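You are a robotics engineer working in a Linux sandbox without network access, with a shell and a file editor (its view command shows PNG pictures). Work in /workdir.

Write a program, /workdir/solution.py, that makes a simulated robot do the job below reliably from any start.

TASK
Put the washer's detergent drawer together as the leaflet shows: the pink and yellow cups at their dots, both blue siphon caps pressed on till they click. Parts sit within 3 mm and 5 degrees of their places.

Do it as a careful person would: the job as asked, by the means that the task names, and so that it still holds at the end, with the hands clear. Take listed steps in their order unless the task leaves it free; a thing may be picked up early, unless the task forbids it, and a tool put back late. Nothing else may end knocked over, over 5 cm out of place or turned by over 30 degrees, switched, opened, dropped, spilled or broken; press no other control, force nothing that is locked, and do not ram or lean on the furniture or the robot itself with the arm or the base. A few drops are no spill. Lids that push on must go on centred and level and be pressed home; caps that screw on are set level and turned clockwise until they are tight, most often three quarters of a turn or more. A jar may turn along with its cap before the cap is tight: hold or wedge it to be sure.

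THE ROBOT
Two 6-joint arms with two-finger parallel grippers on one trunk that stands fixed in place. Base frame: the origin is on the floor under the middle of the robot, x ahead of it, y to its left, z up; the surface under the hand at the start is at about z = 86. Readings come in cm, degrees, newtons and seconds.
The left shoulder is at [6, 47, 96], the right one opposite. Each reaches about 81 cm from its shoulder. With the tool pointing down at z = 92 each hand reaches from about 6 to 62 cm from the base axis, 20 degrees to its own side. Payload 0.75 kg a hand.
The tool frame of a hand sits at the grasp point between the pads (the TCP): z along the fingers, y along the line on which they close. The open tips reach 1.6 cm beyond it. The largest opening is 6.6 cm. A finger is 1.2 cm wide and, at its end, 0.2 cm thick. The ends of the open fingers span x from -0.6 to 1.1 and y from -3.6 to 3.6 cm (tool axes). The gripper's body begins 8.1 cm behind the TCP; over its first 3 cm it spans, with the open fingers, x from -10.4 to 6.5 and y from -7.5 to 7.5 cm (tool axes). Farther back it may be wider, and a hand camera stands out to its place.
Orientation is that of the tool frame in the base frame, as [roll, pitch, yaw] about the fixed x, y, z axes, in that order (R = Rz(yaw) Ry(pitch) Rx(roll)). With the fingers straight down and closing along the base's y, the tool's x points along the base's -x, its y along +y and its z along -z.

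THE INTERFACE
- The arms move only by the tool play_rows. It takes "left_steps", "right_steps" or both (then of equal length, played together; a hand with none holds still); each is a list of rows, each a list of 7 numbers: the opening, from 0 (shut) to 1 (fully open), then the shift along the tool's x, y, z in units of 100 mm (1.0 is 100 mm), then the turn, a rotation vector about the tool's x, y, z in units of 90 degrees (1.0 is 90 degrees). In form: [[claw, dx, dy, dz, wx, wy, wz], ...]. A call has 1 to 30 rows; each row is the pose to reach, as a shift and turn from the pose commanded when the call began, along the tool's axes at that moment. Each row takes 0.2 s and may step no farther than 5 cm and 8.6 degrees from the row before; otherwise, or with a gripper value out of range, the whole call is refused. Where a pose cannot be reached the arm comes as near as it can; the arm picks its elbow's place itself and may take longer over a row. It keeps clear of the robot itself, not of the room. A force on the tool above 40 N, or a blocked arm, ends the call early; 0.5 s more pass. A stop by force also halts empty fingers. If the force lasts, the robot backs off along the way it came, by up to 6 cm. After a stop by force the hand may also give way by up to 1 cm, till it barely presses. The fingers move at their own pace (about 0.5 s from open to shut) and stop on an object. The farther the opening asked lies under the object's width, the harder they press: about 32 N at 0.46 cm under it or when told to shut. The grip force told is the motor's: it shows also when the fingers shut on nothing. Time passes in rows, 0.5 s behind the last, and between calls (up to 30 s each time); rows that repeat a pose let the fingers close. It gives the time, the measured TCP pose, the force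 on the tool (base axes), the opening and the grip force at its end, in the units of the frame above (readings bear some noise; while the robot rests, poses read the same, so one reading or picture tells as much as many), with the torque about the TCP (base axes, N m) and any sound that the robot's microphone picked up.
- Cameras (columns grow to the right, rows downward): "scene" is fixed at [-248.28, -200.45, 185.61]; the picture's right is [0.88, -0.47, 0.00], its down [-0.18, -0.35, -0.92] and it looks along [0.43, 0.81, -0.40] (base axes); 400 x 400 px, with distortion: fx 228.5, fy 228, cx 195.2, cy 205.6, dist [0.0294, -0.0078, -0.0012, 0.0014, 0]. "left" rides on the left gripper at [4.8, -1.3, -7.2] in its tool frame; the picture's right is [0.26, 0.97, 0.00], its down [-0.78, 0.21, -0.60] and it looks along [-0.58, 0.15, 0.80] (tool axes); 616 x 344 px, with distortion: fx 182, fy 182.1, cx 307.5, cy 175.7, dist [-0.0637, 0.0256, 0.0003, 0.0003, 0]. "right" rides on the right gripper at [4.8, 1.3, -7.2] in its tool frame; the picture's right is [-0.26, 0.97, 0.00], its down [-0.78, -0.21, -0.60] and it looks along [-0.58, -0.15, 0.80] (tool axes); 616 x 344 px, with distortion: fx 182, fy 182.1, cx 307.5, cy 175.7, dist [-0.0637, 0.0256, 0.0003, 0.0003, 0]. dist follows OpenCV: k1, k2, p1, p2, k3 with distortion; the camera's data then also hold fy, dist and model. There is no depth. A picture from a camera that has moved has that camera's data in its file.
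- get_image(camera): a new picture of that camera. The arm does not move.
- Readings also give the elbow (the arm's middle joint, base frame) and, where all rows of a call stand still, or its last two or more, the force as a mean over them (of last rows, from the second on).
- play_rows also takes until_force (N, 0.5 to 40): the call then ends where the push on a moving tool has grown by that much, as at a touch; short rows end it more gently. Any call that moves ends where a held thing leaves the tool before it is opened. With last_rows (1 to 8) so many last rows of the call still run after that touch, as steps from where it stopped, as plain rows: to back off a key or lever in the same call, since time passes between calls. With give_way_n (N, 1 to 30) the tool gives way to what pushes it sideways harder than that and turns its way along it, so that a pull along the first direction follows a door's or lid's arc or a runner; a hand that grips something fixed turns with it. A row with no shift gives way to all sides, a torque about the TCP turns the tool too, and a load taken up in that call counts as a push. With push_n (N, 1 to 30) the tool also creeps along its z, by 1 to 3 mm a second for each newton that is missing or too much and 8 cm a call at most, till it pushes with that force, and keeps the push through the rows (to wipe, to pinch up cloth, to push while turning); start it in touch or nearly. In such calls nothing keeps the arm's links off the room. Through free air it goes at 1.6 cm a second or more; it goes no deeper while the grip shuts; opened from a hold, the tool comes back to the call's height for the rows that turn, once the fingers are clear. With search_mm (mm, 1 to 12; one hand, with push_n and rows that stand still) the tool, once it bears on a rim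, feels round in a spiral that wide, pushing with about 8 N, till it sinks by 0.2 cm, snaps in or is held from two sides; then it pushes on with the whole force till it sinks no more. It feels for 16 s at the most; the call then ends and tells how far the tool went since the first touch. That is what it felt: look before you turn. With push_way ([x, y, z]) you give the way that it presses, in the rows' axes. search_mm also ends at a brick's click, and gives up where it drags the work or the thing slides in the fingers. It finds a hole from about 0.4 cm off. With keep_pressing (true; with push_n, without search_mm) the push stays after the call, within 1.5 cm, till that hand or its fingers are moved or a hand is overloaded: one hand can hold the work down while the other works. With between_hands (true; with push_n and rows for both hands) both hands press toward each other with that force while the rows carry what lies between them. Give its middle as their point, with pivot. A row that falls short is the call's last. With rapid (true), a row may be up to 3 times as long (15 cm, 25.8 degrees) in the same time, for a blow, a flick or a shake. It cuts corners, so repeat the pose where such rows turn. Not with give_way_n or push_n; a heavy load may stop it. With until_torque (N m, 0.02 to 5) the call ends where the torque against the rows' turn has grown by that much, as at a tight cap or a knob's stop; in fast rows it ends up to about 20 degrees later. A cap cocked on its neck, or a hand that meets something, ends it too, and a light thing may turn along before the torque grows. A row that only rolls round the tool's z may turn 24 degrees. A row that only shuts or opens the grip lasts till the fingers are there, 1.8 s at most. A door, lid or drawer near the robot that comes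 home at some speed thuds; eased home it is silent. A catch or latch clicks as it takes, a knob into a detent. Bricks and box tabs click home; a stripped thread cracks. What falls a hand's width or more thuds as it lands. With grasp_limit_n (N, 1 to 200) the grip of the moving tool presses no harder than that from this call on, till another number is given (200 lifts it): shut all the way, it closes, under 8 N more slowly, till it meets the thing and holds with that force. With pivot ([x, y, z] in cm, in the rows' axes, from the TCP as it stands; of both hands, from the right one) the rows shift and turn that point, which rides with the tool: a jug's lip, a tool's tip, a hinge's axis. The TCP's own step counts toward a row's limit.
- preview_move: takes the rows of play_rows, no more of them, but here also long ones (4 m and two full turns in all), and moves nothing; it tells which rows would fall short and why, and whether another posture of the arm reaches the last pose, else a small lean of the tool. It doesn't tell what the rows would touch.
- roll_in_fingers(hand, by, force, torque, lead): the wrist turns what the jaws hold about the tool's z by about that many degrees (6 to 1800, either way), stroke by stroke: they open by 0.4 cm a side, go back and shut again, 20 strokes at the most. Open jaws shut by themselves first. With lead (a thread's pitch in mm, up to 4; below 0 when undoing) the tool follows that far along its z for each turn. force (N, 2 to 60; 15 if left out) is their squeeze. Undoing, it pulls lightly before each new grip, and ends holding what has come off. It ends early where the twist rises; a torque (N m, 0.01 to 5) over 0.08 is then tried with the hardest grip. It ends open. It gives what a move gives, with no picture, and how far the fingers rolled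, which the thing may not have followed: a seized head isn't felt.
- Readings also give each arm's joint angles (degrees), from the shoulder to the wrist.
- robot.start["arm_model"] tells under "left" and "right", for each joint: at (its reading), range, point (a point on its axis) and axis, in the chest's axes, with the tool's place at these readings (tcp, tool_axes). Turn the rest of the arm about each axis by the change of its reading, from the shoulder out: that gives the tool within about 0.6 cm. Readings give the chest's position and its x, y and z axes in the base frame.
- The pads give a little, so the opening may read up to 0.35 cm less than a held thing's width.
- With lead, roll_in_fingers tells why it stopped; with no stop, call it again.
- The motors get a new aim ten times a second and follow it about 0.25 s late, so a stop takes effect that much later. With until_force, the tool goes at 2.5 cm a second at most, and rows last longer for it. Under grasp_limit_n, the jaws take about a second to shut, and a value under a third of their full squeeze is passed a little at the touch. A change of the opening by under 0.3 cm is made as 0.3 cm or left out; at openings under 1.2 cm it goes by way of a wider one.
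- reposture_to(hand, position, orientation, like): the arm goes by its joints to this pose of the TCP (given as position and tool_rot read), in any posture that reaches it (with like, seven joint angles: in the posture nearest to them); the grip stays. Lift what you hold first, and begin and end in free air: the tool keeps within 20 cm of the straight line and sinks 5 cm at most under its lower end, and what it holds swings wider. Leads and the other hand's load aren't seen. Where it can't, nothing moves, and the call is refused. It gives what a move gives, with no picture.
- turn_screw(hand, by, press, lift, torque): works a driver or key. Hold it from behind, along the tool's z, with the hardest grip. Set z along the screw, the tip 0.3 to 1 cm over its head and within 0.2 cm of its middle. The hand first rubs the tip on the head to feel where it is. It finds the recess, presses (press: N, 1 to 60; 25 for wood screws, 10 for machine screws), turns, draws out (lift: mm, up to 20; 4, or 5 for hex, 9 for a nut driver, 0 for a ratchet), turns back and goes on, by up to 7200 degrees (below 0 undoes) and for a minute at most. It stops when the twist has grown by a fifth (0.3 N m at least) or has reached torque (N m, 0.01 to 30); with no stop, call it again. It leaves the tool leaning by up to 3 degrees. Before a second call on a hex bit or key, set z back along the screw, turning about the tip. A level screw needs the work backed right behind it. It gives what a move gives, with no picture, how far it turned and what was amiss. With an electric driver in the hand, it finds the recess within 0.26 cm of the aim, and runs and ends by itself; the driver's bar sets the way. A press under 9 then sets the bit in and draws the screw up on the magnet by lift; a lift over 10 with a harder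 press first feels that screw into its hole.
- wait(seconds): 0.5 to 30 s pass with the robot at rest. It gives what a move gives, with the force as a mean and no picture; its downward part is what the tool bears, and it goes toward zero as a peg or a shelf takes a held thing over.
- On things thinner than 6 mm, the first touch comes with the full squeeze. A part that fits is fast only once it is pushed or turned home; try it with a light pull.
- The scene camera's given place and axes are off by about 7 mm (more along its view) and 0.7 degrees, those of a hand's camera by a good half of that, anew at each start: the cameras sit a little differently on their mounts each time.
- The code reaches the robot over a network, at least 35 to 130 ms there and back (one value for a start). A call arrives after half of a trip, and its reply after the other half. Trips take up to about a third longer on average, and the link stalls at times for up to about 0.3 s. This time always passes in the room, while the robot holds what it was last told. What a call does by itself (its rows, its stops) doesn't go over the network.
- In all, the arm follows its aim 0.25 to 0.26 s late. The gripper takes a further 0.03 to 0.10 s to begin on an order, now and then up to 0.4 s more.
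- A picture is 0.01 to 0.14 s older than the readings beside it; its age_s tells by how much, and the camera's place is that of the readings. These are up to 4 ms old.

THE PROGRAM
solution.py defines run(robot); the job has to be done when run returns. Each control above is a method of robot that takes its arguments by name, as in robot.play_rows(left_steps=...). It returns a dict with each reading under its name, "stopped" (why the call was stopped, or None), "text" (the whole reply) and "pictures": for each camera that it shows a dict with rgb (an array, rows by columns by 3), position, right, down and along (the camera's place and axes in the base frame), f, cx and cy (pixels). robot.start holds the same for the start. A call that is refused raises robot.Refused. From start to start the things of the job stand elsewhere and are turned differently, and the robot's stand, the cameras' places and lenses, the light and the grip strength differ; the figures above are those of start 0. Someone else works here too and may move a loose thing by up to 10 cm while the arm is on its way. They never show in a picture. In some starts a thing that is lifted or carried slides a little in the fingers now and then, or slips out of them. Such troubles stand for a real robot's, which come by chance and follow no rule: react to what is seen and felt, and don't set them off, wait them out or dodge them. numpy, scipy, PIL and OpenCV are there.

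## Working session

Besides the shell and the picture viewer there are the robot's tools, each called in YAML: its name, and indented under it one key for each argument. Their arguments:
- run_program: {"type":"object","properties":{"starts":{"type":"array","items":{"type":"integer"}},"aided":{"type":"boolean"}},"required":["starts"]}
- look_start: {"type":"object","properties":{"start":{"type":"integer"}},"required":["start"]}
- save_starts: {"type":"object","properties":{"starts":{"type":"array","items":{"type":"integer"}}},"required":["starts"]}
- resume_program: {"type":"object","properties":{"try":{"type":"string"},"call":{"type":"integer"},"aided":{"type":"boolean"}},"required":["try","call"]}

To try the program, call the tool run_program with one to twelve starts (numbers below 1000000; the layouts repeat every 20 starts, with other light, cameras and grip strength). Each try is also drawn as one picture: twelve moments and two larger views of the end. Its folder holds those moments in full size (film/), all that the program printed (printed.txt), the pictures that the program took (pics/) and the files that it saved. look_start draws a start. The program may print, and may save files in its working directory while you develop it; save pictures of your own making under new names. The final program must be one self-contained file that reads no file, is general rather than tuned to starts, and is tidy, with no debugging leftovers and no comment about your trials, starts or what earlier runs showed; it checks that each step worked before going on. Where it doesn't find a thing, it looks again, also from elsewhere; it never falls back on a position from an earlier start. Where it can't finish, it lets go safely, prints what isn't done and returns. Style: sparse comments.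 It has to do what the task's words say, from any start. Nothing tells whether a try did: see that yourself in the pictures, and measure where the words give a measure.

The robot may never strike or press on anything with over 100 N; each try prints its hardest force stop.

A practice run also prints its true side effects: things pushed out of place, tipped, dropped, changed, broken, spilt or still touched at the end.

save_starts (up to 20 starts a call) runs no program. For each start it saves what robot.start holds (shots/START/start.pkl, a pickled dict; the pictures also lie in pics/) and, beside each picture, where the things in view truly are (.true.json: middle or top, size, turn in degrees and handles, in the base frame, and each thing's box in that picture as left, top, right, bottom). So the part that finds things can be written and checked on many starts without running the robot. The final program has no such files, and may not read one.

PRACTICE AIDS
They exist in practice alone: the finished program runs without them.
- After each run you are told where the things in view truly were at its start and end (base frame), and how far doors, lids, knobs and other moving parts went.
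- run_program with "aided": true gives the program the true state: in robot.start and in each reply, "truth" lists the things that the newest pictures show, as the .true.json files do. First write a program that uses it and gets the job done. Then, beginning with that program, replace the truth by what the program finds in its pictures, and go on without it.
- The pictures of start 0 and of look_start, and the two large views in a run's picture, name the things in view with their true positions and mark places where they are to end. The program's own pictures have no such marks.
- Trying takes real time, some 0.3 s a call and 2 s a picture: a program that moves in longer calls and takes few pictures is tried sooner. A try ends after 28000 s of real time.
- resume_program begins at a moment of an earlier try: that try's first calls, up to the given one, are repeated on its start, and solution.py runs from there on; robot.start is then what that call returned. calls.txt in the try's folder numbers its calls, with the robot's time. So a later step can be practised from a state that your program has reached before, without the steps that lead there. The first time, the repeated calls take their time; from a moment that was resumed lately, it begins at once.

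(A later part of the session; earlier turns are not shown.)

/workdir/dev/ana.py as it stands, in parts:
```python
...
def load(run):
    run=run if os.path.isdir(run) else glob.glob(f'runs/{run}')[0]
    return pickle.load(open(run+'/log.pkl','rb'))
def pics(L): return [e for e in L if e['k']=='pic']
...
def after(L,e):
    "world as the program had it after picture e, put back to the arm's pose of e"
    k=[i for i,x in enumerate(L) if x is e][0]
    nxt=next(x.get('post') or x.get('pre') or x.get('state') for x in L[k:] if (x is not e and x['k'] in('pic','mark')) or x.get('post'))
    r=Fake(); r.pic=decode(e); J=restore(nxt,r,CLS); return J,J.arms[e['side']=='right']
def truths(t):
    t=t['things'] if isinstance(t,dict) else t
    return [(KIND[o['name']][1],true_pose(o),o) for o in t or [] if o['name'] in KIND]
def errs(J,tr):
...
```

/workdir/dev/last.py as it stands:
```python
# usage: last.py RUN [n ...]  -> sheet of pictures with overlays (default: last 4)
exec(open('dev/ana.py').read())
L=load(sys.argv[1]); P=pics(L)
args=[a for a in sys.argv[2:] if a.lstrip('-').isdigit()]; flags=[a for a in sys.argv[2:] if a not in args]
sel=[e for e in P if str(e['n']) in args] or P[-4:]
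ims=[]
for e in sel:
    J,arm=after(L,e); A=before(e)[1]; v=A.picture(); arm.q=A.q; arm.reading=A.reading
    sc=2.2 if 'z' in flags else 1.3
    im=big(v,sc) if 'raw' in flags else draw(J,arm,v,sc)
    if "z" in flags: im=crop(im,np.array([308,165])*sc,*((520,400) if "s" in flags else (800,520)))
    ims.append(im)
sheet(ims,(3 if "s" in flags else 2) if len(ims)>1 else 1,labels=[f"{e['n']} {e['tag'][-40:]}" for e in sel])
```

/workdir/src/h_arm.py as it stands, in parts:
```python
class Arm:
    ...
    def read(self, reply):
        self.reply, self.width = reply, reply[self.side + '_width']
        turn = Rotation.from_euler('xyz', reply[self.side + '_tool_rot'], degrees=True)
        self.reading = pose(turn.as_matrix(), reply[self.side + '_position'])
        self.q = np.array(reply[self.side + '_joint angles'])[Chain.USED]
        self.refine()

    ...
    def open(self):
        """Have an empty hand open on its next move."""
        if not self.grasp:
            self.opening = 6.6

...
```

View /workdir/dev/v.png

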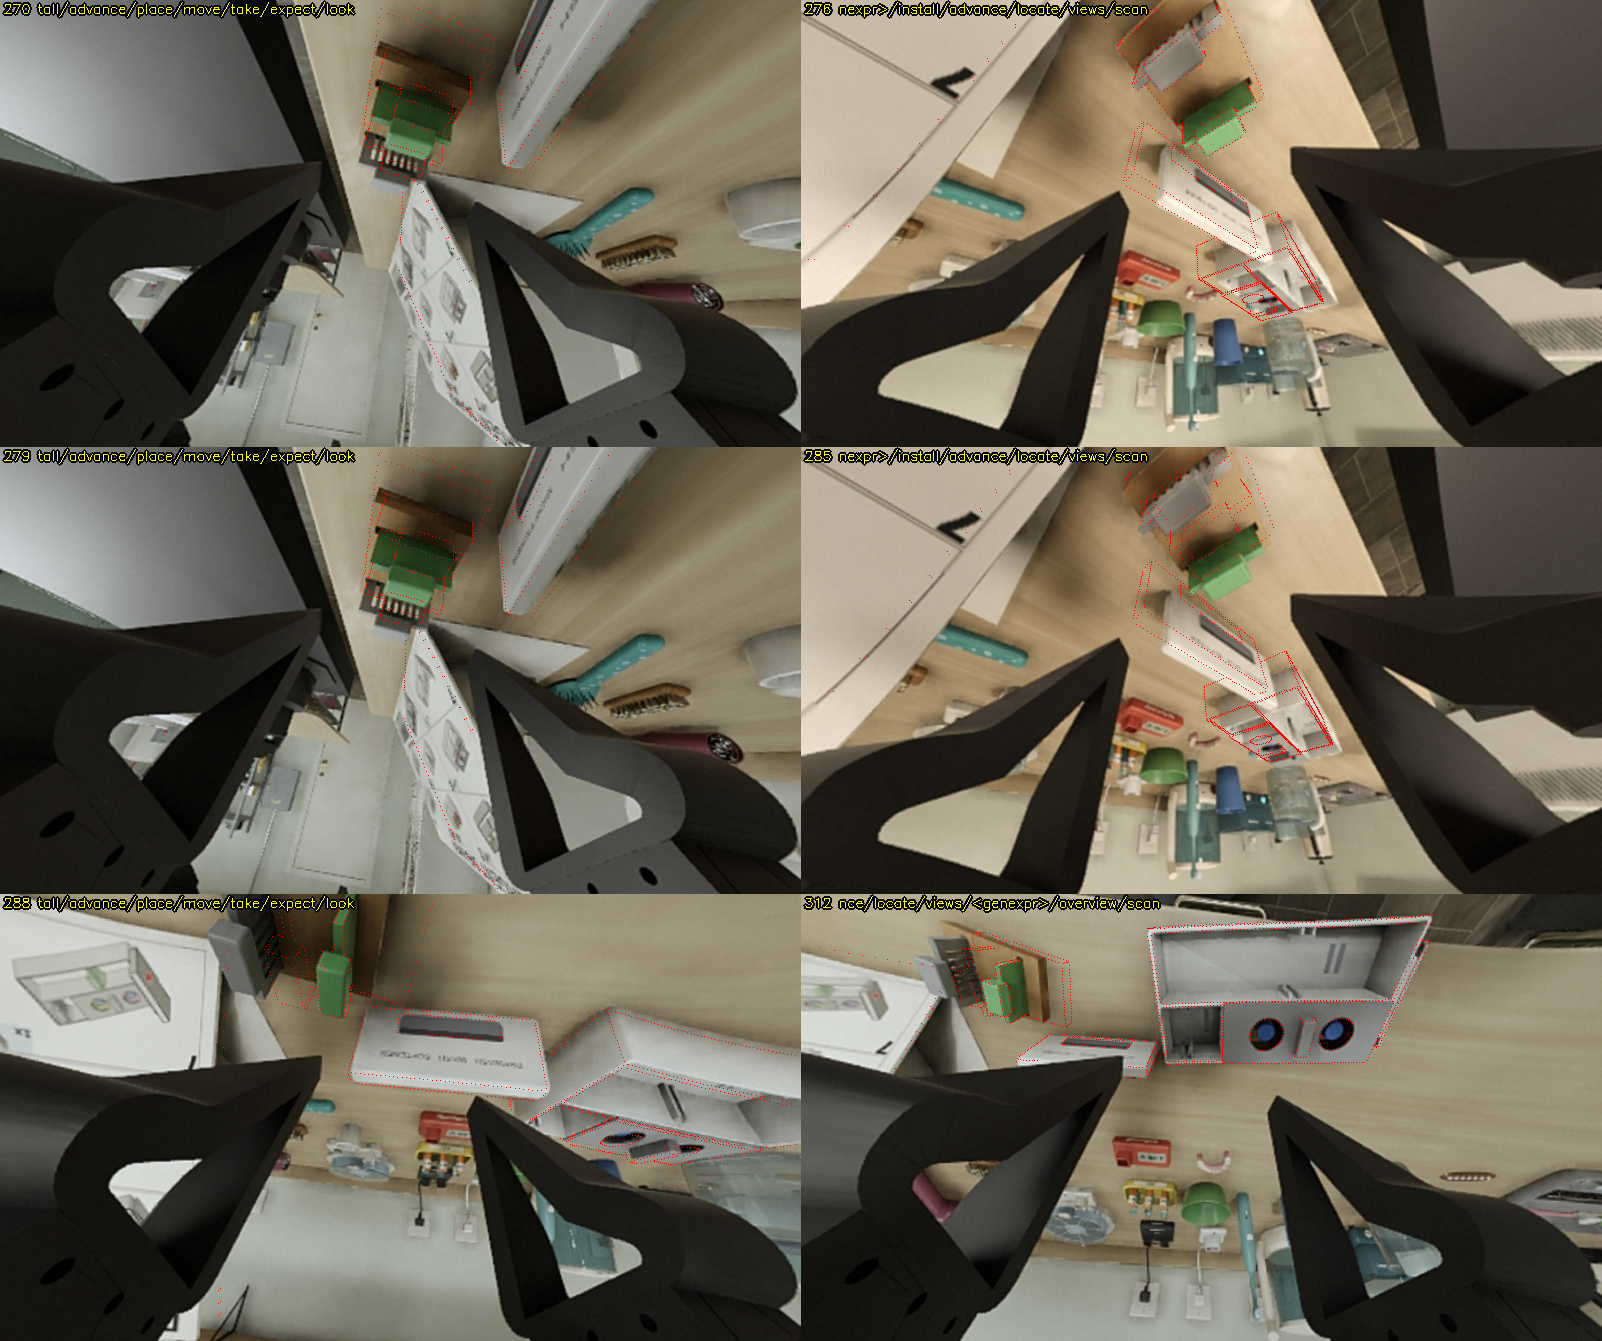

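```bash
cd /workdir && export OMP_NUM_THREADS=1 && cat dev/ana.py | head -70; cat src/k_world.py
```

```text
exec(open('dev/lay.py').read())
exec(compile(open('dev/harness.py').read(),'harness','exec'))
CLS=globals().get('Job',Crew)
class Fake:
    class Refused(Exception): pass
    def get_image(s,camera): return {'pictures':{camera:s.pic}}
def load(run):
    run=run if os.path.isdir(run) else glob.glob(f'runs/{run}')[0]
    return pickle.load(open(run+'/log.pkl','rb'))
def pics(L): return [e for e in L if e['k']=='pic']
def decode(e):
    p=dict(e['pic']); p['rgb']=cv2.imdecode(np.frombuffer(p['rgb'],np.uint8),1); return p
def before(e):
    "world just before picture e; arm.picture() gives it"
    r=Fake(); r.pic=decode(e); J=restore(e['pre'],r,CLS); return J,J.arms[e['side']=='right']
def after(L,e):
    "world as the program had it after picture e, put back to the arm's pose of e"
    k=[i for i,x in enumerate(L) if x is e][0]
    nxt=next(x.get('post') or x.get('pre') or x.get('state') for x in L[k:] if (x is not e and x['k'] in('pic','mark')) or x.get('post'))
    r=Fake(); r.pic=decode(e); J=restore(nxt,r,CLS); return J,J.arms[e['side']=='right']
def truths(t):
    t=t['things'] if isinstance(t,dict) else t
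    return [(KIND[o['name']][1],true_pose(o),o) for o in t or [] if o['name'] in KIND]
def errs(J,tr):
    out=''
    for n,t in J.things.items():
        n=n[:3]+n[-1]*(t.kind is CAP)
        if t.base is None: out+=f' {n} -'; continue
        c=[T for k,T,*_ in tr if k is t.kind]
        if t.kind is CAP: e=min([np.linalg.norm(t.middle()-apply(T,CAP.middle)) for T in c] or [-1])
        else: e=min([apart(t.kind,t.pose(),T) for T in c] or [-1])
        out+=f' {n} {t.score:.2f}/{e:.1f}'
    return out
def draw(J,arm,v,sc=1.3,r=0,only=None):
    im=big(v,sc)
    for t in J.known():
        if only is None or t.name in only: dots(im,Sighting(v,t.kind.shape,inv(arm.camera())@t.pose(),J.screens(arm,t,near=True)).uv,sc,(0,0,255),r)
    return im
def alltruth(L):
    d={}
    for e in pics(L):
        for k,T,o in truths(e['truth']): d[(o['name'],tuple(o['centre']))]=(k,T,o)
    return list(d.values())


class World:
    """What is known of the arms and the things, kept up to date from pictures."""
    WORK, SHEET = (18, 68, -28, 48), (25, 65, -62, -24)

    def __init__(self, robot):
        self.belief = Belief()
        self.arms = tuple(Arm(robot, side, self.belief) for side in ('left', 'right'))
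        self.things = {name: Thing(name, kind, self.belief) for name, kind in KINDS.items()}
        self.shell, self.dots = self.things['shell'], None

    def known(self, *but):
        return [t for t in self.things.values() if t.found() and t not in but]

    def screens(self, arm, thing, *but, near=False):
        to_camera = inv(arm.camera())
        others = [(to_camera @ t.pose(), t.kind) for t in self.known(thing, *but)]
        if near:
            def cone(T, kind):
                middle = apply(T, kind.middle)
                return middle, np.degrees(np.arcsin(min(1, (kind.radius + 1) / np.linalg.norm(middle))))
            axis, half = cone(to_camera @ thing.pose(), thing.kind)
            others = [other for other in others if angle(axis, cone(*other)[0]) < half + cone(*other)[1]]
        return [(T, kind.shape.boxes) for T, kind in others]

    @staticmethod
    def relation(arm, thing):
        return lambda: inv(arm.camera()) @ thing.pose(), np.r_[arm.slots(), arm.mount, thing.slots()]

    def track(self, arm, view, thing, jolt=None):
        """Update a thing from a view. Gives the agreement, or None if too little of it shows. It may have moved by jolt."""
        cover = self.things['cover']
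        kind, *lid = (COVERED, cover) if thing is self.shell and cover.fixed else (thing.kind,)
        relation, screens = self.relation(arm, thing), self.screens(arm, thing, *lid, near=True)
        T, cov = self.belief.expect(*relation)
        if Sighting(view, kind.shape, T, screens).count < max(15, 0.15 * len(kind.shape.outline(inv(T)[:3, 3])[0])):
            return None
        score, _, found = rate(view, kind, T, cov, screens)
        for sigmas in () if jolt is None else (jolt, 2.5 * jolt):
            other, _, moved = rate(view, kind, T, cov + thing.scatter(*sigmas), screens)
            if other > max(score + 0.07, 1.35 * score * bool(thing.carrier), FAIR if sigmas is jolt else GOOD):
                thing.doubt(*sigmas)
                score, found = other, moved
            if score > GOOD:
                break
        if jolt is not None and thing.carrier is not arm and score < SURE - 0.05:
            A = self.belief.slope(*relation)[1][:, arm.offsets]
            other, _, moved = rate(view, kind, T, cov + A @ A.T + thing.scatter(*jolt), screens)
            if other > max(score + 0.12, SURE):
                self.belief.fade(arm.offsets, 1, np.eye(6))
                thing.doubt(*jolt)
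                score, found = other, moved
                note('RECAL', thing.name)
        if kind.twins and not thing.carrier and not thing.sided and tipped(thing.pose()) < 30:
            A = block_diag(*[thing.kind.twins[0][:3, :3]] * 2)
            other, _, moved = rate(view, thing.kind, T @ thing.kind.twins[0], A.T @ cov @ A + spread(0.3, 0.3, 0, 0, 0, 3), screens)
            thing.lead = min(0.4, thing.lead + (score - other) * (max(score, other) > GOOD))
            if thing.lead < -0.05 and other > max(score, GOOD):
                thing.rest(arm.camera() @ moved[0], 1, 4)
                score, found, thing.lead = other, moved, 0
                note('TWIN', thing.name)
        if score > (GOOD if jolt is None else FAIR):
            self.belief.absorb(*relation, *found[:3])
        return score

    def anchor(self, arm, view):
        """The shell's walls look the same all along: try it shifted lengthwise, judging by the parts in it too. Tells whether it moved."""
        shell, base, along = self.shell, self.shell.base, self.shell.pose()[:3, 0]
        group, close = [t for t in self.known() if shell in (t, t.carrier)], spread(0.2, 0.15, 0.15, 0.7, 0.7, 0.7)

        def support(step):
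            shell.base = shift(step * along) @ base
            fits = [fit(view, t.kind.shape, inv(arm.camera()) @ t.pose(), close, self.screens(arm, t, near=True)) for t in group]
            shell.base = base
            return sum(found[4].weight @ (found[4].met - 0.3) for found in fits if found)

        now = max(map(support, (-0.5, 0, 0.5)))
        best, step = max((support(step), step) for far in np.arange(1.2, 10, 0.8) for step in (far, -far))
        note('ANCHOR', float(now), float(best), float(step))
        if best < max(now, 20) * 1.2 + 15:
            return False
        T = inv(arm.camera()) @ shift(step * along) @ shell.pose()
        self.belief.fade(arm.offsets, 1, np.eye(6))
        shell.doubt(step / 2, step / 2, 0, 0, 0, 2)
        self.belief.absorb(*self.relation(arm, shell), T, np.linalg.inv(4 * close), np.zeros(6))
        for thing in group[::-1]:
            self.track(arm, view, thing)
        note('SHIFTED')
        return True

    def by_shell(self, kind, T, margin):
        """Whether a part at T is over the shell, or within a margin round it."""
        return self.shell.found() and (np.abs(apply(inv(self.shell.pose()) @ T, kind.middle)[:2]) < SHELL.shape.high[:2] + margin).all()

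    def search(self, arm, view, thing, area, beat):
        """Look for a thing anywhere in an area of the bench, and move it there if it scores over beat."""
        riders = [t for t in self.things.values() if t.carrier is thing]
        kind, camera, screens = thing.kind, arm.camera(), self.screens(arm, thing, *riders)
        thing.sided = thing is self.shell and bool(self.dots)
        if thing.sided:
            kind = kind.laden([(t.kind, t.local()) for t in riders])
        poses, gate, block = [], self.things['gate'], self.things['block']
        slots = [shift([x, 0, 0.5]) for x in (-2.3, 2.3)]
        if kind is BLOCK:
            poses = [gate.pose() @ inv(slot) for slot in slots if gate.found() and not gate.carrier]
        elif kind is STRAINER:
            poses = [block.pose() @ slot for slot in slots if block.found()]
            poses = [T for T in poses if not gate.found() or np.linalg.norm((T - gate.pose())[:3, 3]) > 2]
        if kind not in (BLOCK, STRAINER) or thing.last is not None:
            poses += candidates(view, camera, kind, kind.rests[:kind.usual], area, screens)
        poses += [T for T in (thing.last, thing.pose() if thing.found() else None) if T is not None]
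        if thing.sided:
            poses = [T if T[:3, 0] @ poses[-1][:3, 0] > 0 else T @ thing.kind.twins[0] for T in poses]
        if kind is GATE and not thing.fallen:
            screens = self.screens(arm, thing, block) + [(inv(camera), np.array([[0, 99, -99, 99, 0, BENCH + 1.7]]))]
        doubt = np.sqrt(np.trace(self.belief.expect(arm.camera, np.r_[arm.slots(), arm.mount])[1][3:5, 3:5]))
        doubt, falls, perches = 6 if thing.fallen and kind.leans else np.clip(doubt, 0.5, 3), [], []
        if thing.fallen and thing.last is not None:
            x, y, _ = apply(thing.last, kind.middle)
            near = x - 11, x + 11, y - 11, y + 11
            falls = [candidates(view, camera, kind, [rest], near, screens, 5) for rest in kind.falls]
            if self.by_shell(kind, thing.last, 5):
                perches = [T for T in candidates(view, camera, kind, kind.perches, near, (), 30) if self.by_shell(kind, T, 2)][:14]
        options = [detect(view, camera, doubt, kind, group, screens) for group in (poses, *falls)] + [detect(view, camera, 8, kind, perches, screens)]
        thing.fallen and note('OPTIONS', thing.name, *[np.array([o[0], o[2]]) for o in options])
        best = max(zip(options, [1.25, *[1] * len(falls), 0.85]), key=lambda pair: pair[0][0] * pair[0][2] * pair[1])[0]
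        score, T, _ = best
        if score <= max(beat, 0.55 * (kind is CAP)):
            return 0
        if best is options[-1]:
            thing.put(T, None, 1, 1, 1, 8, 8, 8)
            thing.perched = True
        else:
            thing.rest(T, 2, 10, score > SURE)
        relation = self.relation(arm, thing)
        found = fit(view, kind.shape, inv(camera) @ T, spread(0.1, 0.1, 0.1, 0.5, 0.5, 0.5), screens)
        if found:
            self.belief.absorb(*relation, *found[:3])
        thing.score, thing.lead = score, 0.05
        return score

    def scan(self, arm, wanted=None):
        """One picture: follow what is known, and search for what is unknown or in doubt."""
        view = arm.picture()
        for thing in sorted(self.known(), key=lambda t: -t.score):
            score = self.track(arm, view, thing)
            if score is not None and score < FAIR:
                thing.score, thing.lead = min(thing.score - 0.05, SURE - 0.05), thing.lead / 2
        for thing in wanted or self.things.values():
            if thing.carrier is None and thing.score < SURE:
                self.search(arm, view, thing, self.SHEET if thing.kind is LEAFLET else self.WORK, max(GOOD, thing.score + 0.02 + max(0, thing.lead) / 2))
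        return view


FAIR, GOOD, SURE = 0.3, 0.38, 0.5
```

```bash
cd /workdir && cat src/g_belief.py; grep -v '] J ' runs/034_start103/notes.txt | awk -F'[][]' '($2>=0 && $2<=22) || ($2>=214 && $2<=232)' | cut -c1-170 | head -60
```

```text
class Belief:
    """One Kalman filter over the arms' errors and the poses of all things."""
    NOISE = spread(0.02, 0.02, 0.02, 0.15, 0.15, 0.15)

    def __init__(self):
        self.x, self.P = np.zeros(0), np.zeros((0, 0))

    def slot(self, cov):
        self.x, self.P = np.r_[self.x, np.zeros(len(cov))], block_diag(self.P, cov)
        return np.arange(len(self.x) - len(cov), len(self.x))

    def fade(self, slot, keep, cov):
        self.x[slot] *= keep
        self.P[slot] *= keep
        self.P[:, slot] *= keep
        self.P[np.ix_(slot, slot)] += cov

    def slope(self, model, slots):
        T, J = model(), np.zeros((6, len(self.x)))
        for k in np.unique(slots):
            self.x[k] += 1e-3
            J[:, k] = log6(inv(T) @ model()) / 1e-3
            self.x[k] -= 1e-3
        return T, J

    def expect(self, model, slots):
        T, J = self.slope(model, slots)
        return T, J @ self.P @ J.T + self.NOISE

    def absorb(self, model, slots, T, H, pull):
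        before = self.x.copy()
        for _ in range(2):
            now, J = self.slope(model, slots)
            gain = self.P @ J.T @ np.linalg.inv(np.eye(6) + H @ (J @ self.P @ J.T + self.NOISE))
            self.x = before + gain @ (pull - H @ (log6(inv(T) @ now) - J @ (self.x - before)))
        self.P = self.P - gain @ H @ J @ self.P
        self.P = (self.P + self.P.T) / 2


class Thing:
    """A part whose pose is held relative to its carrier: the bench (None), a hand or another thing."""

    def __init__(self, name, kind, belief):
        self.name, self.kind, self.belief = name, kind, belief
        self.slot = belief.slot(np.eye(6))
        self.base = self.carrier = self.last = None
        self.score = self.lead = 0  # lead: evidence against its look-alike pose
        self.sided = self.fallen = self.perched = self.fixed = False

    def found(self):
        return self.base is not None and (not isinstance(self.carrier, Thing) or self.carrier.found())

    def upset(self):
        """From now on, reckon with its having fallen over."""
        self.fallen = self.kind is not SHELL

    def forget(self):
        self.last = self.kind.settled(self.pose())
        self.base, self.carrier, self.score, self.lead, self.sided = None, None, 0, 0, False

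    def local(self):
        return self.base @ exp6(self.belief.x[self.slot])

    def pose(self):
        return self.carrier.pose() @ self.local() if self.carrier else self.local()

    def middle(self):
        return apply(self.pose(), self.kind.middle)

    def slots(self):
        return np.r_[self.slot, self.carrier.slots()] if self.carrier else self.slot

    def put(self, local, carrier, *sigmas):
        self.base, self.carrier, self.perched = local, carrier, False
        self.doubt(*sigmas, keep=0)

    def rest(self, T, far, turned, firm=True):
        level = self.kind.settled(T)
        lean, rise = tipped(T @ inv(level @ self.kind.nearest(level, T))), apply(T - level, self.kind.middle)[2]
        if self.fallen and self.kind.leans and (lean > 4 or rise > 0.7):
            self.put(T, None, far, far, 0.6, 6, 6, turned)
        else:
            self.put(level, None, far, far, *((0.03, 2, 2) if self.fallen else (0.03, 0.15, 0.15) if firm else (0.6, 2, 2)), turned)

    def scatter(self, *sigmas):
        """Covariance of the pose from deviations along the carrier's axes, turning about the pads or its own middle."""
        R, t = self.base[:3, :3], self.base[:3, 3]
        lever = t - PAD if isinstance(self.carrier, Arm) else -R @ self.kind.middle
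        A = block_diag(R.T, R.T)
        A[:3, 3:] = R.T @ np.radians(np.cross(np.eye(3), lever).T)
        return A @ spread(*sigmas) @ A.T

    def jolt(self):
        """How far the thing may have moved unnoticed."""
        if isinstance(self.carrier, Arm):
            return 0.3, 0.03, 0.3, 1, 7, 1
        return (0.15, 0.15, 0.3, 3, 3, 2) if self.carrier else (0.6, 0.6, 0, 0, 0, 4)

    def doubt(self, *sigmas, keep=1):
        self.belief.fade(self.slot, keep, self.scatter(*sigmas))
[19] FIELD 21.23 49.00 49.00 21.73
[22] MARK next pink
[214] look ['sits', 'expect'] shell 0.64 [-0.    0.   -0.01 -0.08  0.04  0.  ]
[214] ANCHOR 335.81 60.67 -1.20
[215] look ['advance', 'sits'] cap 2 0.75 [-0.02 -0.04 -0.07  0.11  0.06 -0.01]
[215] SITS cap 2 0.75 [-0.07 -0.01  0.    0.89  0.03 -0.  ] 0.73
[215] MARK next cover
[215] PLAN cover cover 0.25 right 5 1.40 [25.54  2.01]
[218] look ['take', 'expect'] cover 0.23 [-0.06 -0.15  0.1  -0.23  0.06 -0.04]
[218] TROUBLE the cover is not where it was
[218] MARK next cover
[221] LOCATE cover 0 0.79
[221] PLAN cover cover 0.24 right 5 3.60 [26.92  2.33]
[223] look ['take', 'expect'] cover 0.68 [ 0.32  0.02  0.27 -0.11 -0.19  1.02]
[225] look ['take', 'expect'] cover 0.65 [ 0.   -0.09 -0.05 -0.03 -0.11  0.02]
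[227] look ['move', 'take'] cover 0.60 [ 0.02 -0.08 -0.03  0.08 -0.15 -0.06]
[227] grip miss [-0.1   0.17  0.03 -0.09 -0.   -0.29]
[228] width 3.53 3.60 21.20
[230] look ['place', 'move'] cover 0.62 [ 0.03  0.06  0.05  0.47 -0.22 -0.47]
[232] look ['move', 'set_down'] cover 0.63 [-0.04  0.02  0.05  0.27  0.32 -0.01]
```

```bash
cd /workdir && export OMP_NUM_THREADS=1 && cat > dev/e1.py <<'E'
# usage: e1.py RUN n n ... : errors of the believed things after each picture, and the arms' offsets
exec(open('dev/ana.py').read())
L=load(sys.argv[1]); ns=list(map(int,sys.argv[2:]))
for e in pics(L):
    if e['n'] in ns:
        J,arm=after(L,e); tr=truths(e['truth'])
        print(e['n'],e['side'][0],errs(J,tr),'|',J.belief.x[arm.offsets].round(1),J.belief.x[arm.mount].round(1))
E
python dev/e1.py 034_start103 $(seq 1 30) 203 218 221 223 227 270 276 279 285 288 312 327 | sed 's/  */ /g; s/\b0\././g' | cut -c1-260
```

```text
8 r pin - yel - cap1 .86/1.5 cap2 .86/1.9 gat .60/1.3 blo .73/1.3 str .65/1.1 lea - she .55/3.1 pan .68/1.7 cov .77/1.7 | [-.8 -.2 -1. 1.1 2.1 -.2] [-.1 .3 .8 .1 -.4 .1]
10 r pin - yel - cap1 .86/1.5 cap2 .86/1.5 gat .60/1.5 blo .73/1.4 str .65/1.4 lea .84/1.4 she .55/1.7 pan .68/1.5 cov .77/1.7 | [-. -.1 -.7 .8 1.6 2.6] [-.1 .3 .8 .2 -.4 .1]
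12 r pin - yel - cap1 .86/1.4 cap2 .86/1.4 gat .60/1.4 blo .73/1.4 str .65/1.3 lea .84/1.3 she .55/1.5 pan .68/1.3 cov .77/1.5 | [ .4 -. -.7 .5 1.6 3.2] [-.1 .3 .8 .1 -.4 .1]
15 l pin .60/3.4 yel .63/3.3 cap1 .86/3.3 cap2 .86/3.4 gat .45/2.0 blo .73/2.0 str .45/1.9 lea .84/2.1 she .61/3.3 pan .68/2.2 cov .60/3.3 | [ 2. 1.7 -2.5 1.6 3.3 -.5] [-. . -.2 .2 .2 -.2]
17 l pin .60/3.2 yel .63/3.1 cap1 .86/7.3 cap2 .86/3.2 gat .45/2.1 blo .73/2.2 str .45/2.0 lea .84/2.3 she .61/3.2 pan .68/2.4 cov .60/3.1 | [ 1.6 2.4 -3.6 1.5 4.5 -1.2] [-. .1 -.2 .3 .3 -.2]
19 l pin .60/3.0 yel .63/3.0 cap1 .86/3.0 cap2 .86/3.1 gat .40/2.3 blo .45/2.4 str .40/2.2 lea .45/2.5 she .61/3.1 pan .65/2.9 cov .60/3.0 | [ 1.3 2. -3.6 1.8 4.6 -1.6] [-. .1 -.2 .3 .3 -.2]
22 r pin .60/3.1 yel .63/3.0 cap1 .86/3.1 cap2 .86/3.2 gat .40/2.3 blo .45/2.4 str .40/2.2 lea .89/2.5 she .61/3.1 pan .65/3.0 cov .60/3.1 | [ 1.9 .5 -1.2 .6 1.5 3.6] [-.1 .3 .7 .1 -.5 .1]
25 l pin .60/2.9 yel .63/2.9 cap1 .86/-1.0 cap2 .86/-1.0 gat .40/2.3 blo .45/-1.0 str .40/2.2 lea .89/2.5 she .61/2.1 pan .65/3.0 cov .60/3.0 | [ 1.4 2.2 -3.6 1.4 4.5 -1.7] [-. .1 -.2 .4 .2 -.2]
28 l pin .60/2.1 yel .63/2.9 cap1 .86/3.0 cap2 .86/3.1 gat .40/2.5 blo .45/2.6 str .40/2.4 lea .89/2.8 she .61/2.2 pan .65/2.9 cov .60/3.0 | [ 1.4 1.3 -2.2 1.6 4. -1.8] [-. .1 -.2 .3 .3 -.2]
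30 l pin .60/2.1 yel .63/2.9 cap1 .86/3.0 cap2 .86/3.0 gat .40/2.5 blo .45/2.6 str .40/2.4 lea .89/2.8 she .61/2.2 pan .65/2.9 cov .60/3.0 | [ 1.4 1.2 -2. 1.7 3.9 -1.8] [-. .1 -.2 .3 .3 -.2]
203 l pin .60/2.2 yel .63/2.4 cap1 .86/2.2 cap2 .89/2.4 gat .35/2.7 blo .40/-1.0 str .35/2.6 lea .45/3.0 she .61/2.5 pan .65/2.7 cov .60/2.9 | [ 1.2 .3 -.9 1.5 3.4 -2.8] [-. . -.1 .2 .3 -.2]
218 r pin .60/2.2 yel .63/2.4 cap1 .86/2.3 cap2 .89/2.4 gat .35/2.7 blo .40/2.7 str .35/2.6 lea .45/4.8 she .61/2.5 pan .65/2.7 cov .60/2.9 | [ 2.2 1. -1.8 .7 1.5 3.8] [-.1 .3 .7 . -.7 -. ]
221 r pin .45/2.2 yel .45/2.3 cap1 .45/2.3 cap2 .45/2.3 gat .30/2.6 blo .40/2.6 str .35/2.4 lea .45/5.4 she .61/2.4 pan .45/2.6 cov .79/2.9 | [ 2.4 .7 -1.2 .7 1.3 3.7] [-.1 .3 .7 .1 -.6 . ]
223 r pin .45/2.2 yel .45/2.3 cap1 .45/2.3 cap2 .45/2.3 gat .30/2.6 blo .40/2.6 str .35/2.4 lea .45/-1.0 she .61/2.4 pan .45/2.6 cov .79/2.9 | [ 2.4 .7 -1.2 .7 1.3 3.7] [-.1 .3 .7 .1 -.6 . ]
227 r pin .45/2.2 yel .45/2.3 cap1 .45/2.2 cap2 .45/2.3 gat .30/2.6 blo .40/2.6 str .35/2.4 lea .45/-1.0 she .61/2.4 pan .45/2.6 cov .79/2.9 | [ 2.5 .6 -1. .6 1.2 3.7] [-. .3 .7 .1 -.7 . ]
270 l pin .45/-1.0 yel .45/2.3 cap1 .45/-1.0 cap2 .45/-1.0 gat .30/2.5 blo .40/2.6 str .35/2.4 lea .45/5.4 she .61/2.4 pan .45/2.6 cov .79/2.3 | [ 1. .3 -.9 1.5 3.4 -2.8] [-. . -.1 .1 .2 -.2]
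276 r pin .45/2.0 yel .45/2.2 cap1 .45/5.6 cap2 .45/2.1 gat .67/2.5 blo .35/2.6 str .30/2.4 lea .40/5.4 she .45/2.3 pan .40/2.5 cov .79/2.2 | [ 2.4 .6 -1. .6 1.2 3.7] [-.1 .3 .7 .1 -.7 -. ]
279 l pin .45/-1.0 yel .45/-1.0 cap1 .45/-1.0 cap2 .45/-1.0 gat .67/2.5 blo .35/2.6 str .30/2.4 lea .40/5.4 she .45/2.3 pan .40/2.5 cov .79/2.2 | [ 1. .4 -1. 1.5 3.4 -2.9] [-. . -.1 .1 .2 -.2]
285 r pin .45/2.0 yel .45/2.1 cap1 .45/2.0 cap2 .45/2.1 gat .64/2.7 blo .25/2.5 str .20/2.3 lea .35/5.3 she .40/2.2 pan .35/2.5 cov .79/2.1 | [ 2.3 .7 -1.2 .7 1.2 3.9] [-.1 .3 .7 . -.7 -. ]
288 l pin .45/2.0 yel .45/-1.0 cap1 .45/-1.0 cap2 .45/-1.0 gat .64/2.7 blo .25/2.5 str .20/2.3 lea .35/5.3 she .40/2.2 pan .35/2.5 cov .79/2.1 | [ 1. .3 -.9 1.5 3.4 -2.9] [-. . -.1 .1 .2 -.2]
312 l pin .45/2.1 yel .45/2.3 cap1 .45/2.1 cap2 .45/2.2 gat .58/2.6 blo .20/2.5 str .15/2.3 lea .15/5.2 she .30/2.5 pan .25/2.4 cov .79/2.2 | [ .9 .3 -.9 1.4 3.4 -2.9] [-. . -.1 .1 .2 -.2]
327 l pin .45/-1.0 yel .45/-1.0 cap1 .45/-1.0 cap2 .45/-1.0 gat .56/2.6 blo .15/2.5 str .10/2.3 lea .00/5.1 she .20/2.4 pan .10/2.4 cov .79/-1.0 | [ .9 .3 -.9 1.5 3.4 -3. ] [-. . -.1 .1 .2 -.2]
```

```bash
cd /workdir && export OMP_NUM_THREADS=1 && cat > dev/lf.py <<'E'
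# usage: lf.py GLOB : how far the bystanders moved in each run
exec(open('dev/ana.py').read())
own=('shell','softener','bleach','gate','strainer','cup cover','front panel','siphon')
for d in sorted(glob.glob('runs/'+sys.argv[1])):
    if not os.path.exists(d+'/log.pkl'): continue
    seen={}
    for e in pics(load(d)):
        t=e.get('truth'); t=t['things'] if isinstance(t,dict) else t
        for o in t or []:
            if 'centre' in o and not any(w in o['name'] for w in own): seen.setdefault(o['name'],[]).append((e['n'],np.array(o['centre'])))
    out=[]
    for n,v in seen.items():
        far=[(k,np.linalg.norm(c-v[0][1])) for k,c in v]
        if max(f for _,f in far)>(0.8 if 'block' in n else 0.25): out.append(f"{n} {max(f for _,f in far):.1f} at {next(k for k,f in far if f>0.25)}")
    if out: print(d[5:],*out,flush=True)
E
timeout 560 python dev/lf.py '03[34]_*'; grep -n -A8 "^LEAFLET" src/f_parts.py | cut -c1-200; grep -n "bulk" src/*.py | cut -c1-200
```

```text
033_start86 rechargeable battery 6.9 at 78
033_start87 rechargeable battery 7.1 at 12
033_start88 rechargeable battery 7.2 at 12
033_start89 rechargeable battery 6.3 at 17
033_start90 rechargeable battery 6.9 at 75
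033_start91 rechargeable battery 6.9 at 90
033_start92 rechargeable battery 6.9 at 126
033_start93 rechargeable battery 7.2 at 12
033_start94 rechargeable battery 6.9 at 97
033_start96 rechargeable battery 6.4 at 17
034_start100 rechargeable battery 6.9 at 80
034_start101 rechargeable battery 6.3 at 17
034_start102 rechargeable battery 6.9 at 51
034_start103 detergent drawer leaflet 1.3 at 218 rechargeable battery 7.1 at 12
034_start104 rechargeable battery 6.9 at 105
034_start105 rechargeable battery 7.1 at 12
034_start106 rechargeable battery 6.9 at 81
034_start107 rechargeable battery 7.2 at 12
034_start108 rechargeable battery 6.3 at 12
034_start97 rechargeable battery 6.4 at 17
034_start98 rechargeable battery 6.9 at 61
034_start99 rechargeable battery 6.9 at 165
119:LEAFLET = Kind(Shape('pale', [[0, 0.2, -21, 21, 0, 30]], step=1), turns=[0],
120-               bulk=[[-0.4, 0.8, -21.3, 21.3, -0.5, 30.3], [0, 17, -21.3, 21.3, 0, 10.3], [0, 17, -10, 10, 10, 25]])
121:LEAFLET.rests = [pose(rot(Y, 30), [-14.6, 0, BENCH + 0.5])]
122-KINDS = {**CUPS, 'cap 1': CAP, 'cap 2': CAP, 'gate': GATE, 'block': BLOCK, 'strainer': STRAINER, 'leaflet': LEAFLET, 'shell': SHELL,
123-         'panel': PANEL, 'cover': COVER}
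124-SEATS = {'pink': shift([DOTS[0], CHANNEL, FLOOR]), 'yellow': shift([DOTS[1], CHANNEL, FLOOR]),
125-         'cap 1': shift([DOTS[0], CHANNEL, 1.25]), 'cap 2': shift([DOTS[1], CHANNEL, 1.25]), 'cover': shift([-2.65, CHANNEL, 4.5]),
126-         'gate': shift([-1.5, -3, FLOOR]), 'strainer': shift([9.15, CHANNEL, FLOOR]), 'panel': shift([-11.75, 0, 0])}
127-COVERED = SHELL.joined(COVER, SEATS['cover'][:3, 3])
128-Entry = namedtuple('Entry', 'travel lean nod aside stops enough shy rails', defaults=(0.6, 0, False))
129-ENTRIES = {**{cup: Entry(4.87, 7, 0, 0.22, (1.5,)) for cup in CUPS.values()}, CAP: Entry(1.88, 0, 0, 0, (1.0,), 1.05),
src/f_parts.py:30:    def __init__(self, shape, grasps=(), turns=(0, 180), slack=1.8, force=18, lying=(), toppled=(), bulk=None, twins=(), rolls=(0,)):
src/f_parts.py:33:        self.bulk = shape.boxes if bulk is None else np.array(bulk, float)
src/f_parts.py:34:        low, high = self.bulk[:, 0::2].min(0), self.bulk[:, 1::2].max(0)
src/f_parts.py:47:        lowest = (self.bulk.reshape(-1, 3, 2) * R[2][:, None]).min(2).sum(1).min()
src/f_parts.py:107:           turns=range(0, 360, 15), lying=[rot(Y, -90)], force=14, bulk=[slab(1.9, 1.9, 0, 3.7)])
src/f_parts.py:111:             force=22, rolls=(0, -10, 10, -20, 20, -30, 30), bulk=[slab(15.7, 6.2, 0, 1), slab(1.4, 3.6, 0, 2.4)])
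src/f_parts.py:120:               bulk=[[-0.4, 0.8, -21.3, 21.3, -0.5, 30.3], [0, 17, -21.3, 21.3, 0, 10.3], [0, 17, -10, 10, 10, 25]])
src/i_plan.py:29:        self.solids = [(inv(T), apply(T, kind.middle), kind.radius, kind.bulk) for kind, T in items]
```

```bash
cd /workdir && export OMP_NUM_THREADS=1 && python dev/last.py 034_start103 272 281 305 307 303 218 && cat src/j_find.py
```

```text
def agreement(kind, found, screens):
    """How well a fit explains the picture, from 0 to 1: edges met in the worst direction, times the colour's fill."""
    T, _, _, share, seen = found
    view = seen.view
    power = seen.weight[:, None] * seen.J[:, :3] ** 2
    slack = 0.03 * power.sum()
    worst = ((seen.met @ power + slack * share) / (power.sum(0) + slack)).min()
    C = apply(T, kind.core)
    uv = view.project(C)[None]
    shown = view.open_at(uv)[0]
    for S, boxes in screens:
        shown[shown] &= ~hidden(apply(inv(S), C[shown]), inv(S)[:3, 3], boxes)
    fill = view.pick(view.tone[kind.shape.colour], uv)[0][shown].mean() if shown.any() else 0.5
    floor = 0.65 if kind is STRAINER else 0.4  # the strainer's slots show what is behind it
    return (share + worst) / 2 * (floor + (1 - floor) * ramp(fill, 0.1, 0.7))


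def edge_maps(view, tone):
    """Edge strength in eight directions, where the given colour is near."""
    scale = 1 / (8 * (view.smooth.mean(2, keepdims=True) + 25))
    gx, gy = [cv2.Sobel(view.smooth, cv2.CV_32F, *order) * scale for order in ((1, 0), (0, 1))]
    near, maps = 0.15 + 0.85 * cv2.dilate(tone, np.ones((3, 3))), []
    gx, gy = [2 * g - g.mean(2, keepdims=True) * 1.42 for g in (gx, gy)]
    whole = (gx ** 2 + gy ** 2).sum(2)
    for a in np.arange(8) * np.pi / 8:
        power = ((np.cos(a) * gx + np.sin(a) * gy) ** 2).sum(2)
        maps.append((power / (whole + 1e-9)) ** 5 * power / (power + 0.03 ** 2) * near)
    return np.array(maps, np.float32)


def candidates(view, camera, kind, rests, area, screens, count=8):
    """Poses on the bench, within area, where the picture could show the kind, best first."""
    to_camera, unexplained = inv(camera), view.free.copy()
    for S, boxes in screens:
        for box in boxes.reshape(-1, 3, 2):
            corners = apply(S, np.stack(np.meshgrid(*box), -1).reshape(-1, 3))
            if corners[:, 2].min() > 1:
                cv2.fillConvexPoly(unexplained, cv2.convexHull(view.project(corners).round().astype(np.int32)), 0)
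    tone = view.tone[kind.shape.colour] * unexplained
    maps, step, found = edge_maps(view, tone), np.clip(kind.radius / 7, 0.35, 1.8), []
    wide = lru_cache(None)(lambda r: np.array([cv2.GaussianBlur(cv2.dilate(m, np.ones((2 * r + 1,) * 2)), (0, 0), 0.6 * r) for m in maps]))
    cells = np.mgrid[area[0]:area[1]:step, area[2]:area[3]:step, 0:1].reshape(3, -1).T
    for rest in rests:
        C = apply(to_camera, cells + apply(rest, kind.middle))
        uv = view.project(C).round().astype(int)
        inside = (C[:, 2] > 3) & (uv >= 0).all(1) & (uv < view.size).all(1)
        spots = cells[inside][cv2.dilate(tone, np.ones((5, 5)))[uv[inside, 1], uv[inside, 0]] > 0.5]
        upright = tipped(rest) < 1
        period = 360 / len(kind.turns) if upright else 360
        tiles = np.floor(spots[:, :2] / max(8, kind.radius * 1.3)) @ [1000, 1]
        for tile in np.unique(tiles):
            group = spots[tiles == tile]
            middle = group.mean(0)
            distance = np.linalg.norm(camera[:3, 3] - middle - BENCH * Z)
            field = wide(int(np.clip(0.5 * step * view.focal[0] / distance + 0.5, 1, 6)))
            for yaw in np.arange(0, period, min(20, np.degrees(step / kind.radius))):
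                T = shift(middle) @ spin(yaw) @ rest
                P, along, _, sort, _ = kind.shape.outline(apply(inv(T), camera[:3, 3]))
                take = np.flatnonzero(sort != CREASE)
                take = take[np.linspace(0, len(take) - 1, 70).astype(int)]
                C = apply(to_camera @ T, P[take])
                tangent = view.project(apply(to_camera @ T, P[take] + 0.05 * along[take])) - view.project(C)
                way = np.round(np.arctan2(tangent[:, 0], -tangent[:, 1]) * 8 / np.pi).astype(int) % 8
                u, v = np.moveaxis(view.project(C + ((group - middle) @ camera[:3, :3])[:, None]).round().astype(int), 2, 0)
                shown = (u >= 0) & (u < view.size[0]) & (v >= 0) & (v < view.size[1])
                u, v = u * shown, v * shown
                weight = shown * unexplained[v, u] * np.linalg.norm(tangent, axis=1)
                score = (field[way, v, u] * weight).sum(1) / (0.75 * weight.sum(1) + 0.25 * np.linalg.norm(tangent, axis=1).sum())
                found += [(score[k], shift(group[k] - middle) @ T) for k in np.argsort(-score)[:2]]
    chosen = []
    for _, T in sorted(found, key=lambda item: -item[0]):
        if len(chosen) < count and all(apart(kind, T, other) > 2.5 * step for other in chosen):
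            chosen.append(T)
    return chosen


def apart(kind, A, B):
    """How far two poses of a kind differ at its corners, at most."""
    corners = kind.skin[[0, -1]]
    return min(np.linalg.norm(apply(A @ turn, corners) - apply(B, corners), axis=1).max() for turn in kind.turns)


def rate(view, kind, T, cov, screens):
    """Fit a kind near T: (agreement, share of its outline in view, the fit)."""
    found = fit(view, kind.shape, T, cov, screens)
    if not found:
        return 0, 0, None
    return agreement(kind, found, screens), found[4].count / len(kind.shape.outline(inv(found[0])[:3, 3])[0]), found


def detect(view, camera, doubt, kind, poses, screens):
    """Of poses on the bench, and the look-alikes of the best, the one that fits best: (score, pose, length of edge explained)."""
    step = np.clip(kind.radius / 7, 0.5, 1.5)

    def tried(T):
        R = block_diag(T[:3, :3], T[:3, :3])
        cov = R.T @ spread(step, step, 0.2 + 0.15 * doubt, doubt, doubt, np.degrees(step / kind.radius)) @ R
        score, shown, found = rate(view, kind, inv(camera) @ T, cov, screens)
        if not found:
            return 0, T, 0
        return score * min(1, 0.45 + shown), camera @ found[0], found[4].weight @ (found[4].met - 0.25)

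    best = max(map(tried, poses), key=first, default=(0, None, 0))
    if best[0] > 0.2:
        best = max([best, *[tried(best[1] @ twin) for twin in kind.twins if tipped(best[1] @ twin @ inv(best[1])) < 30]], key=first)
    return best
```

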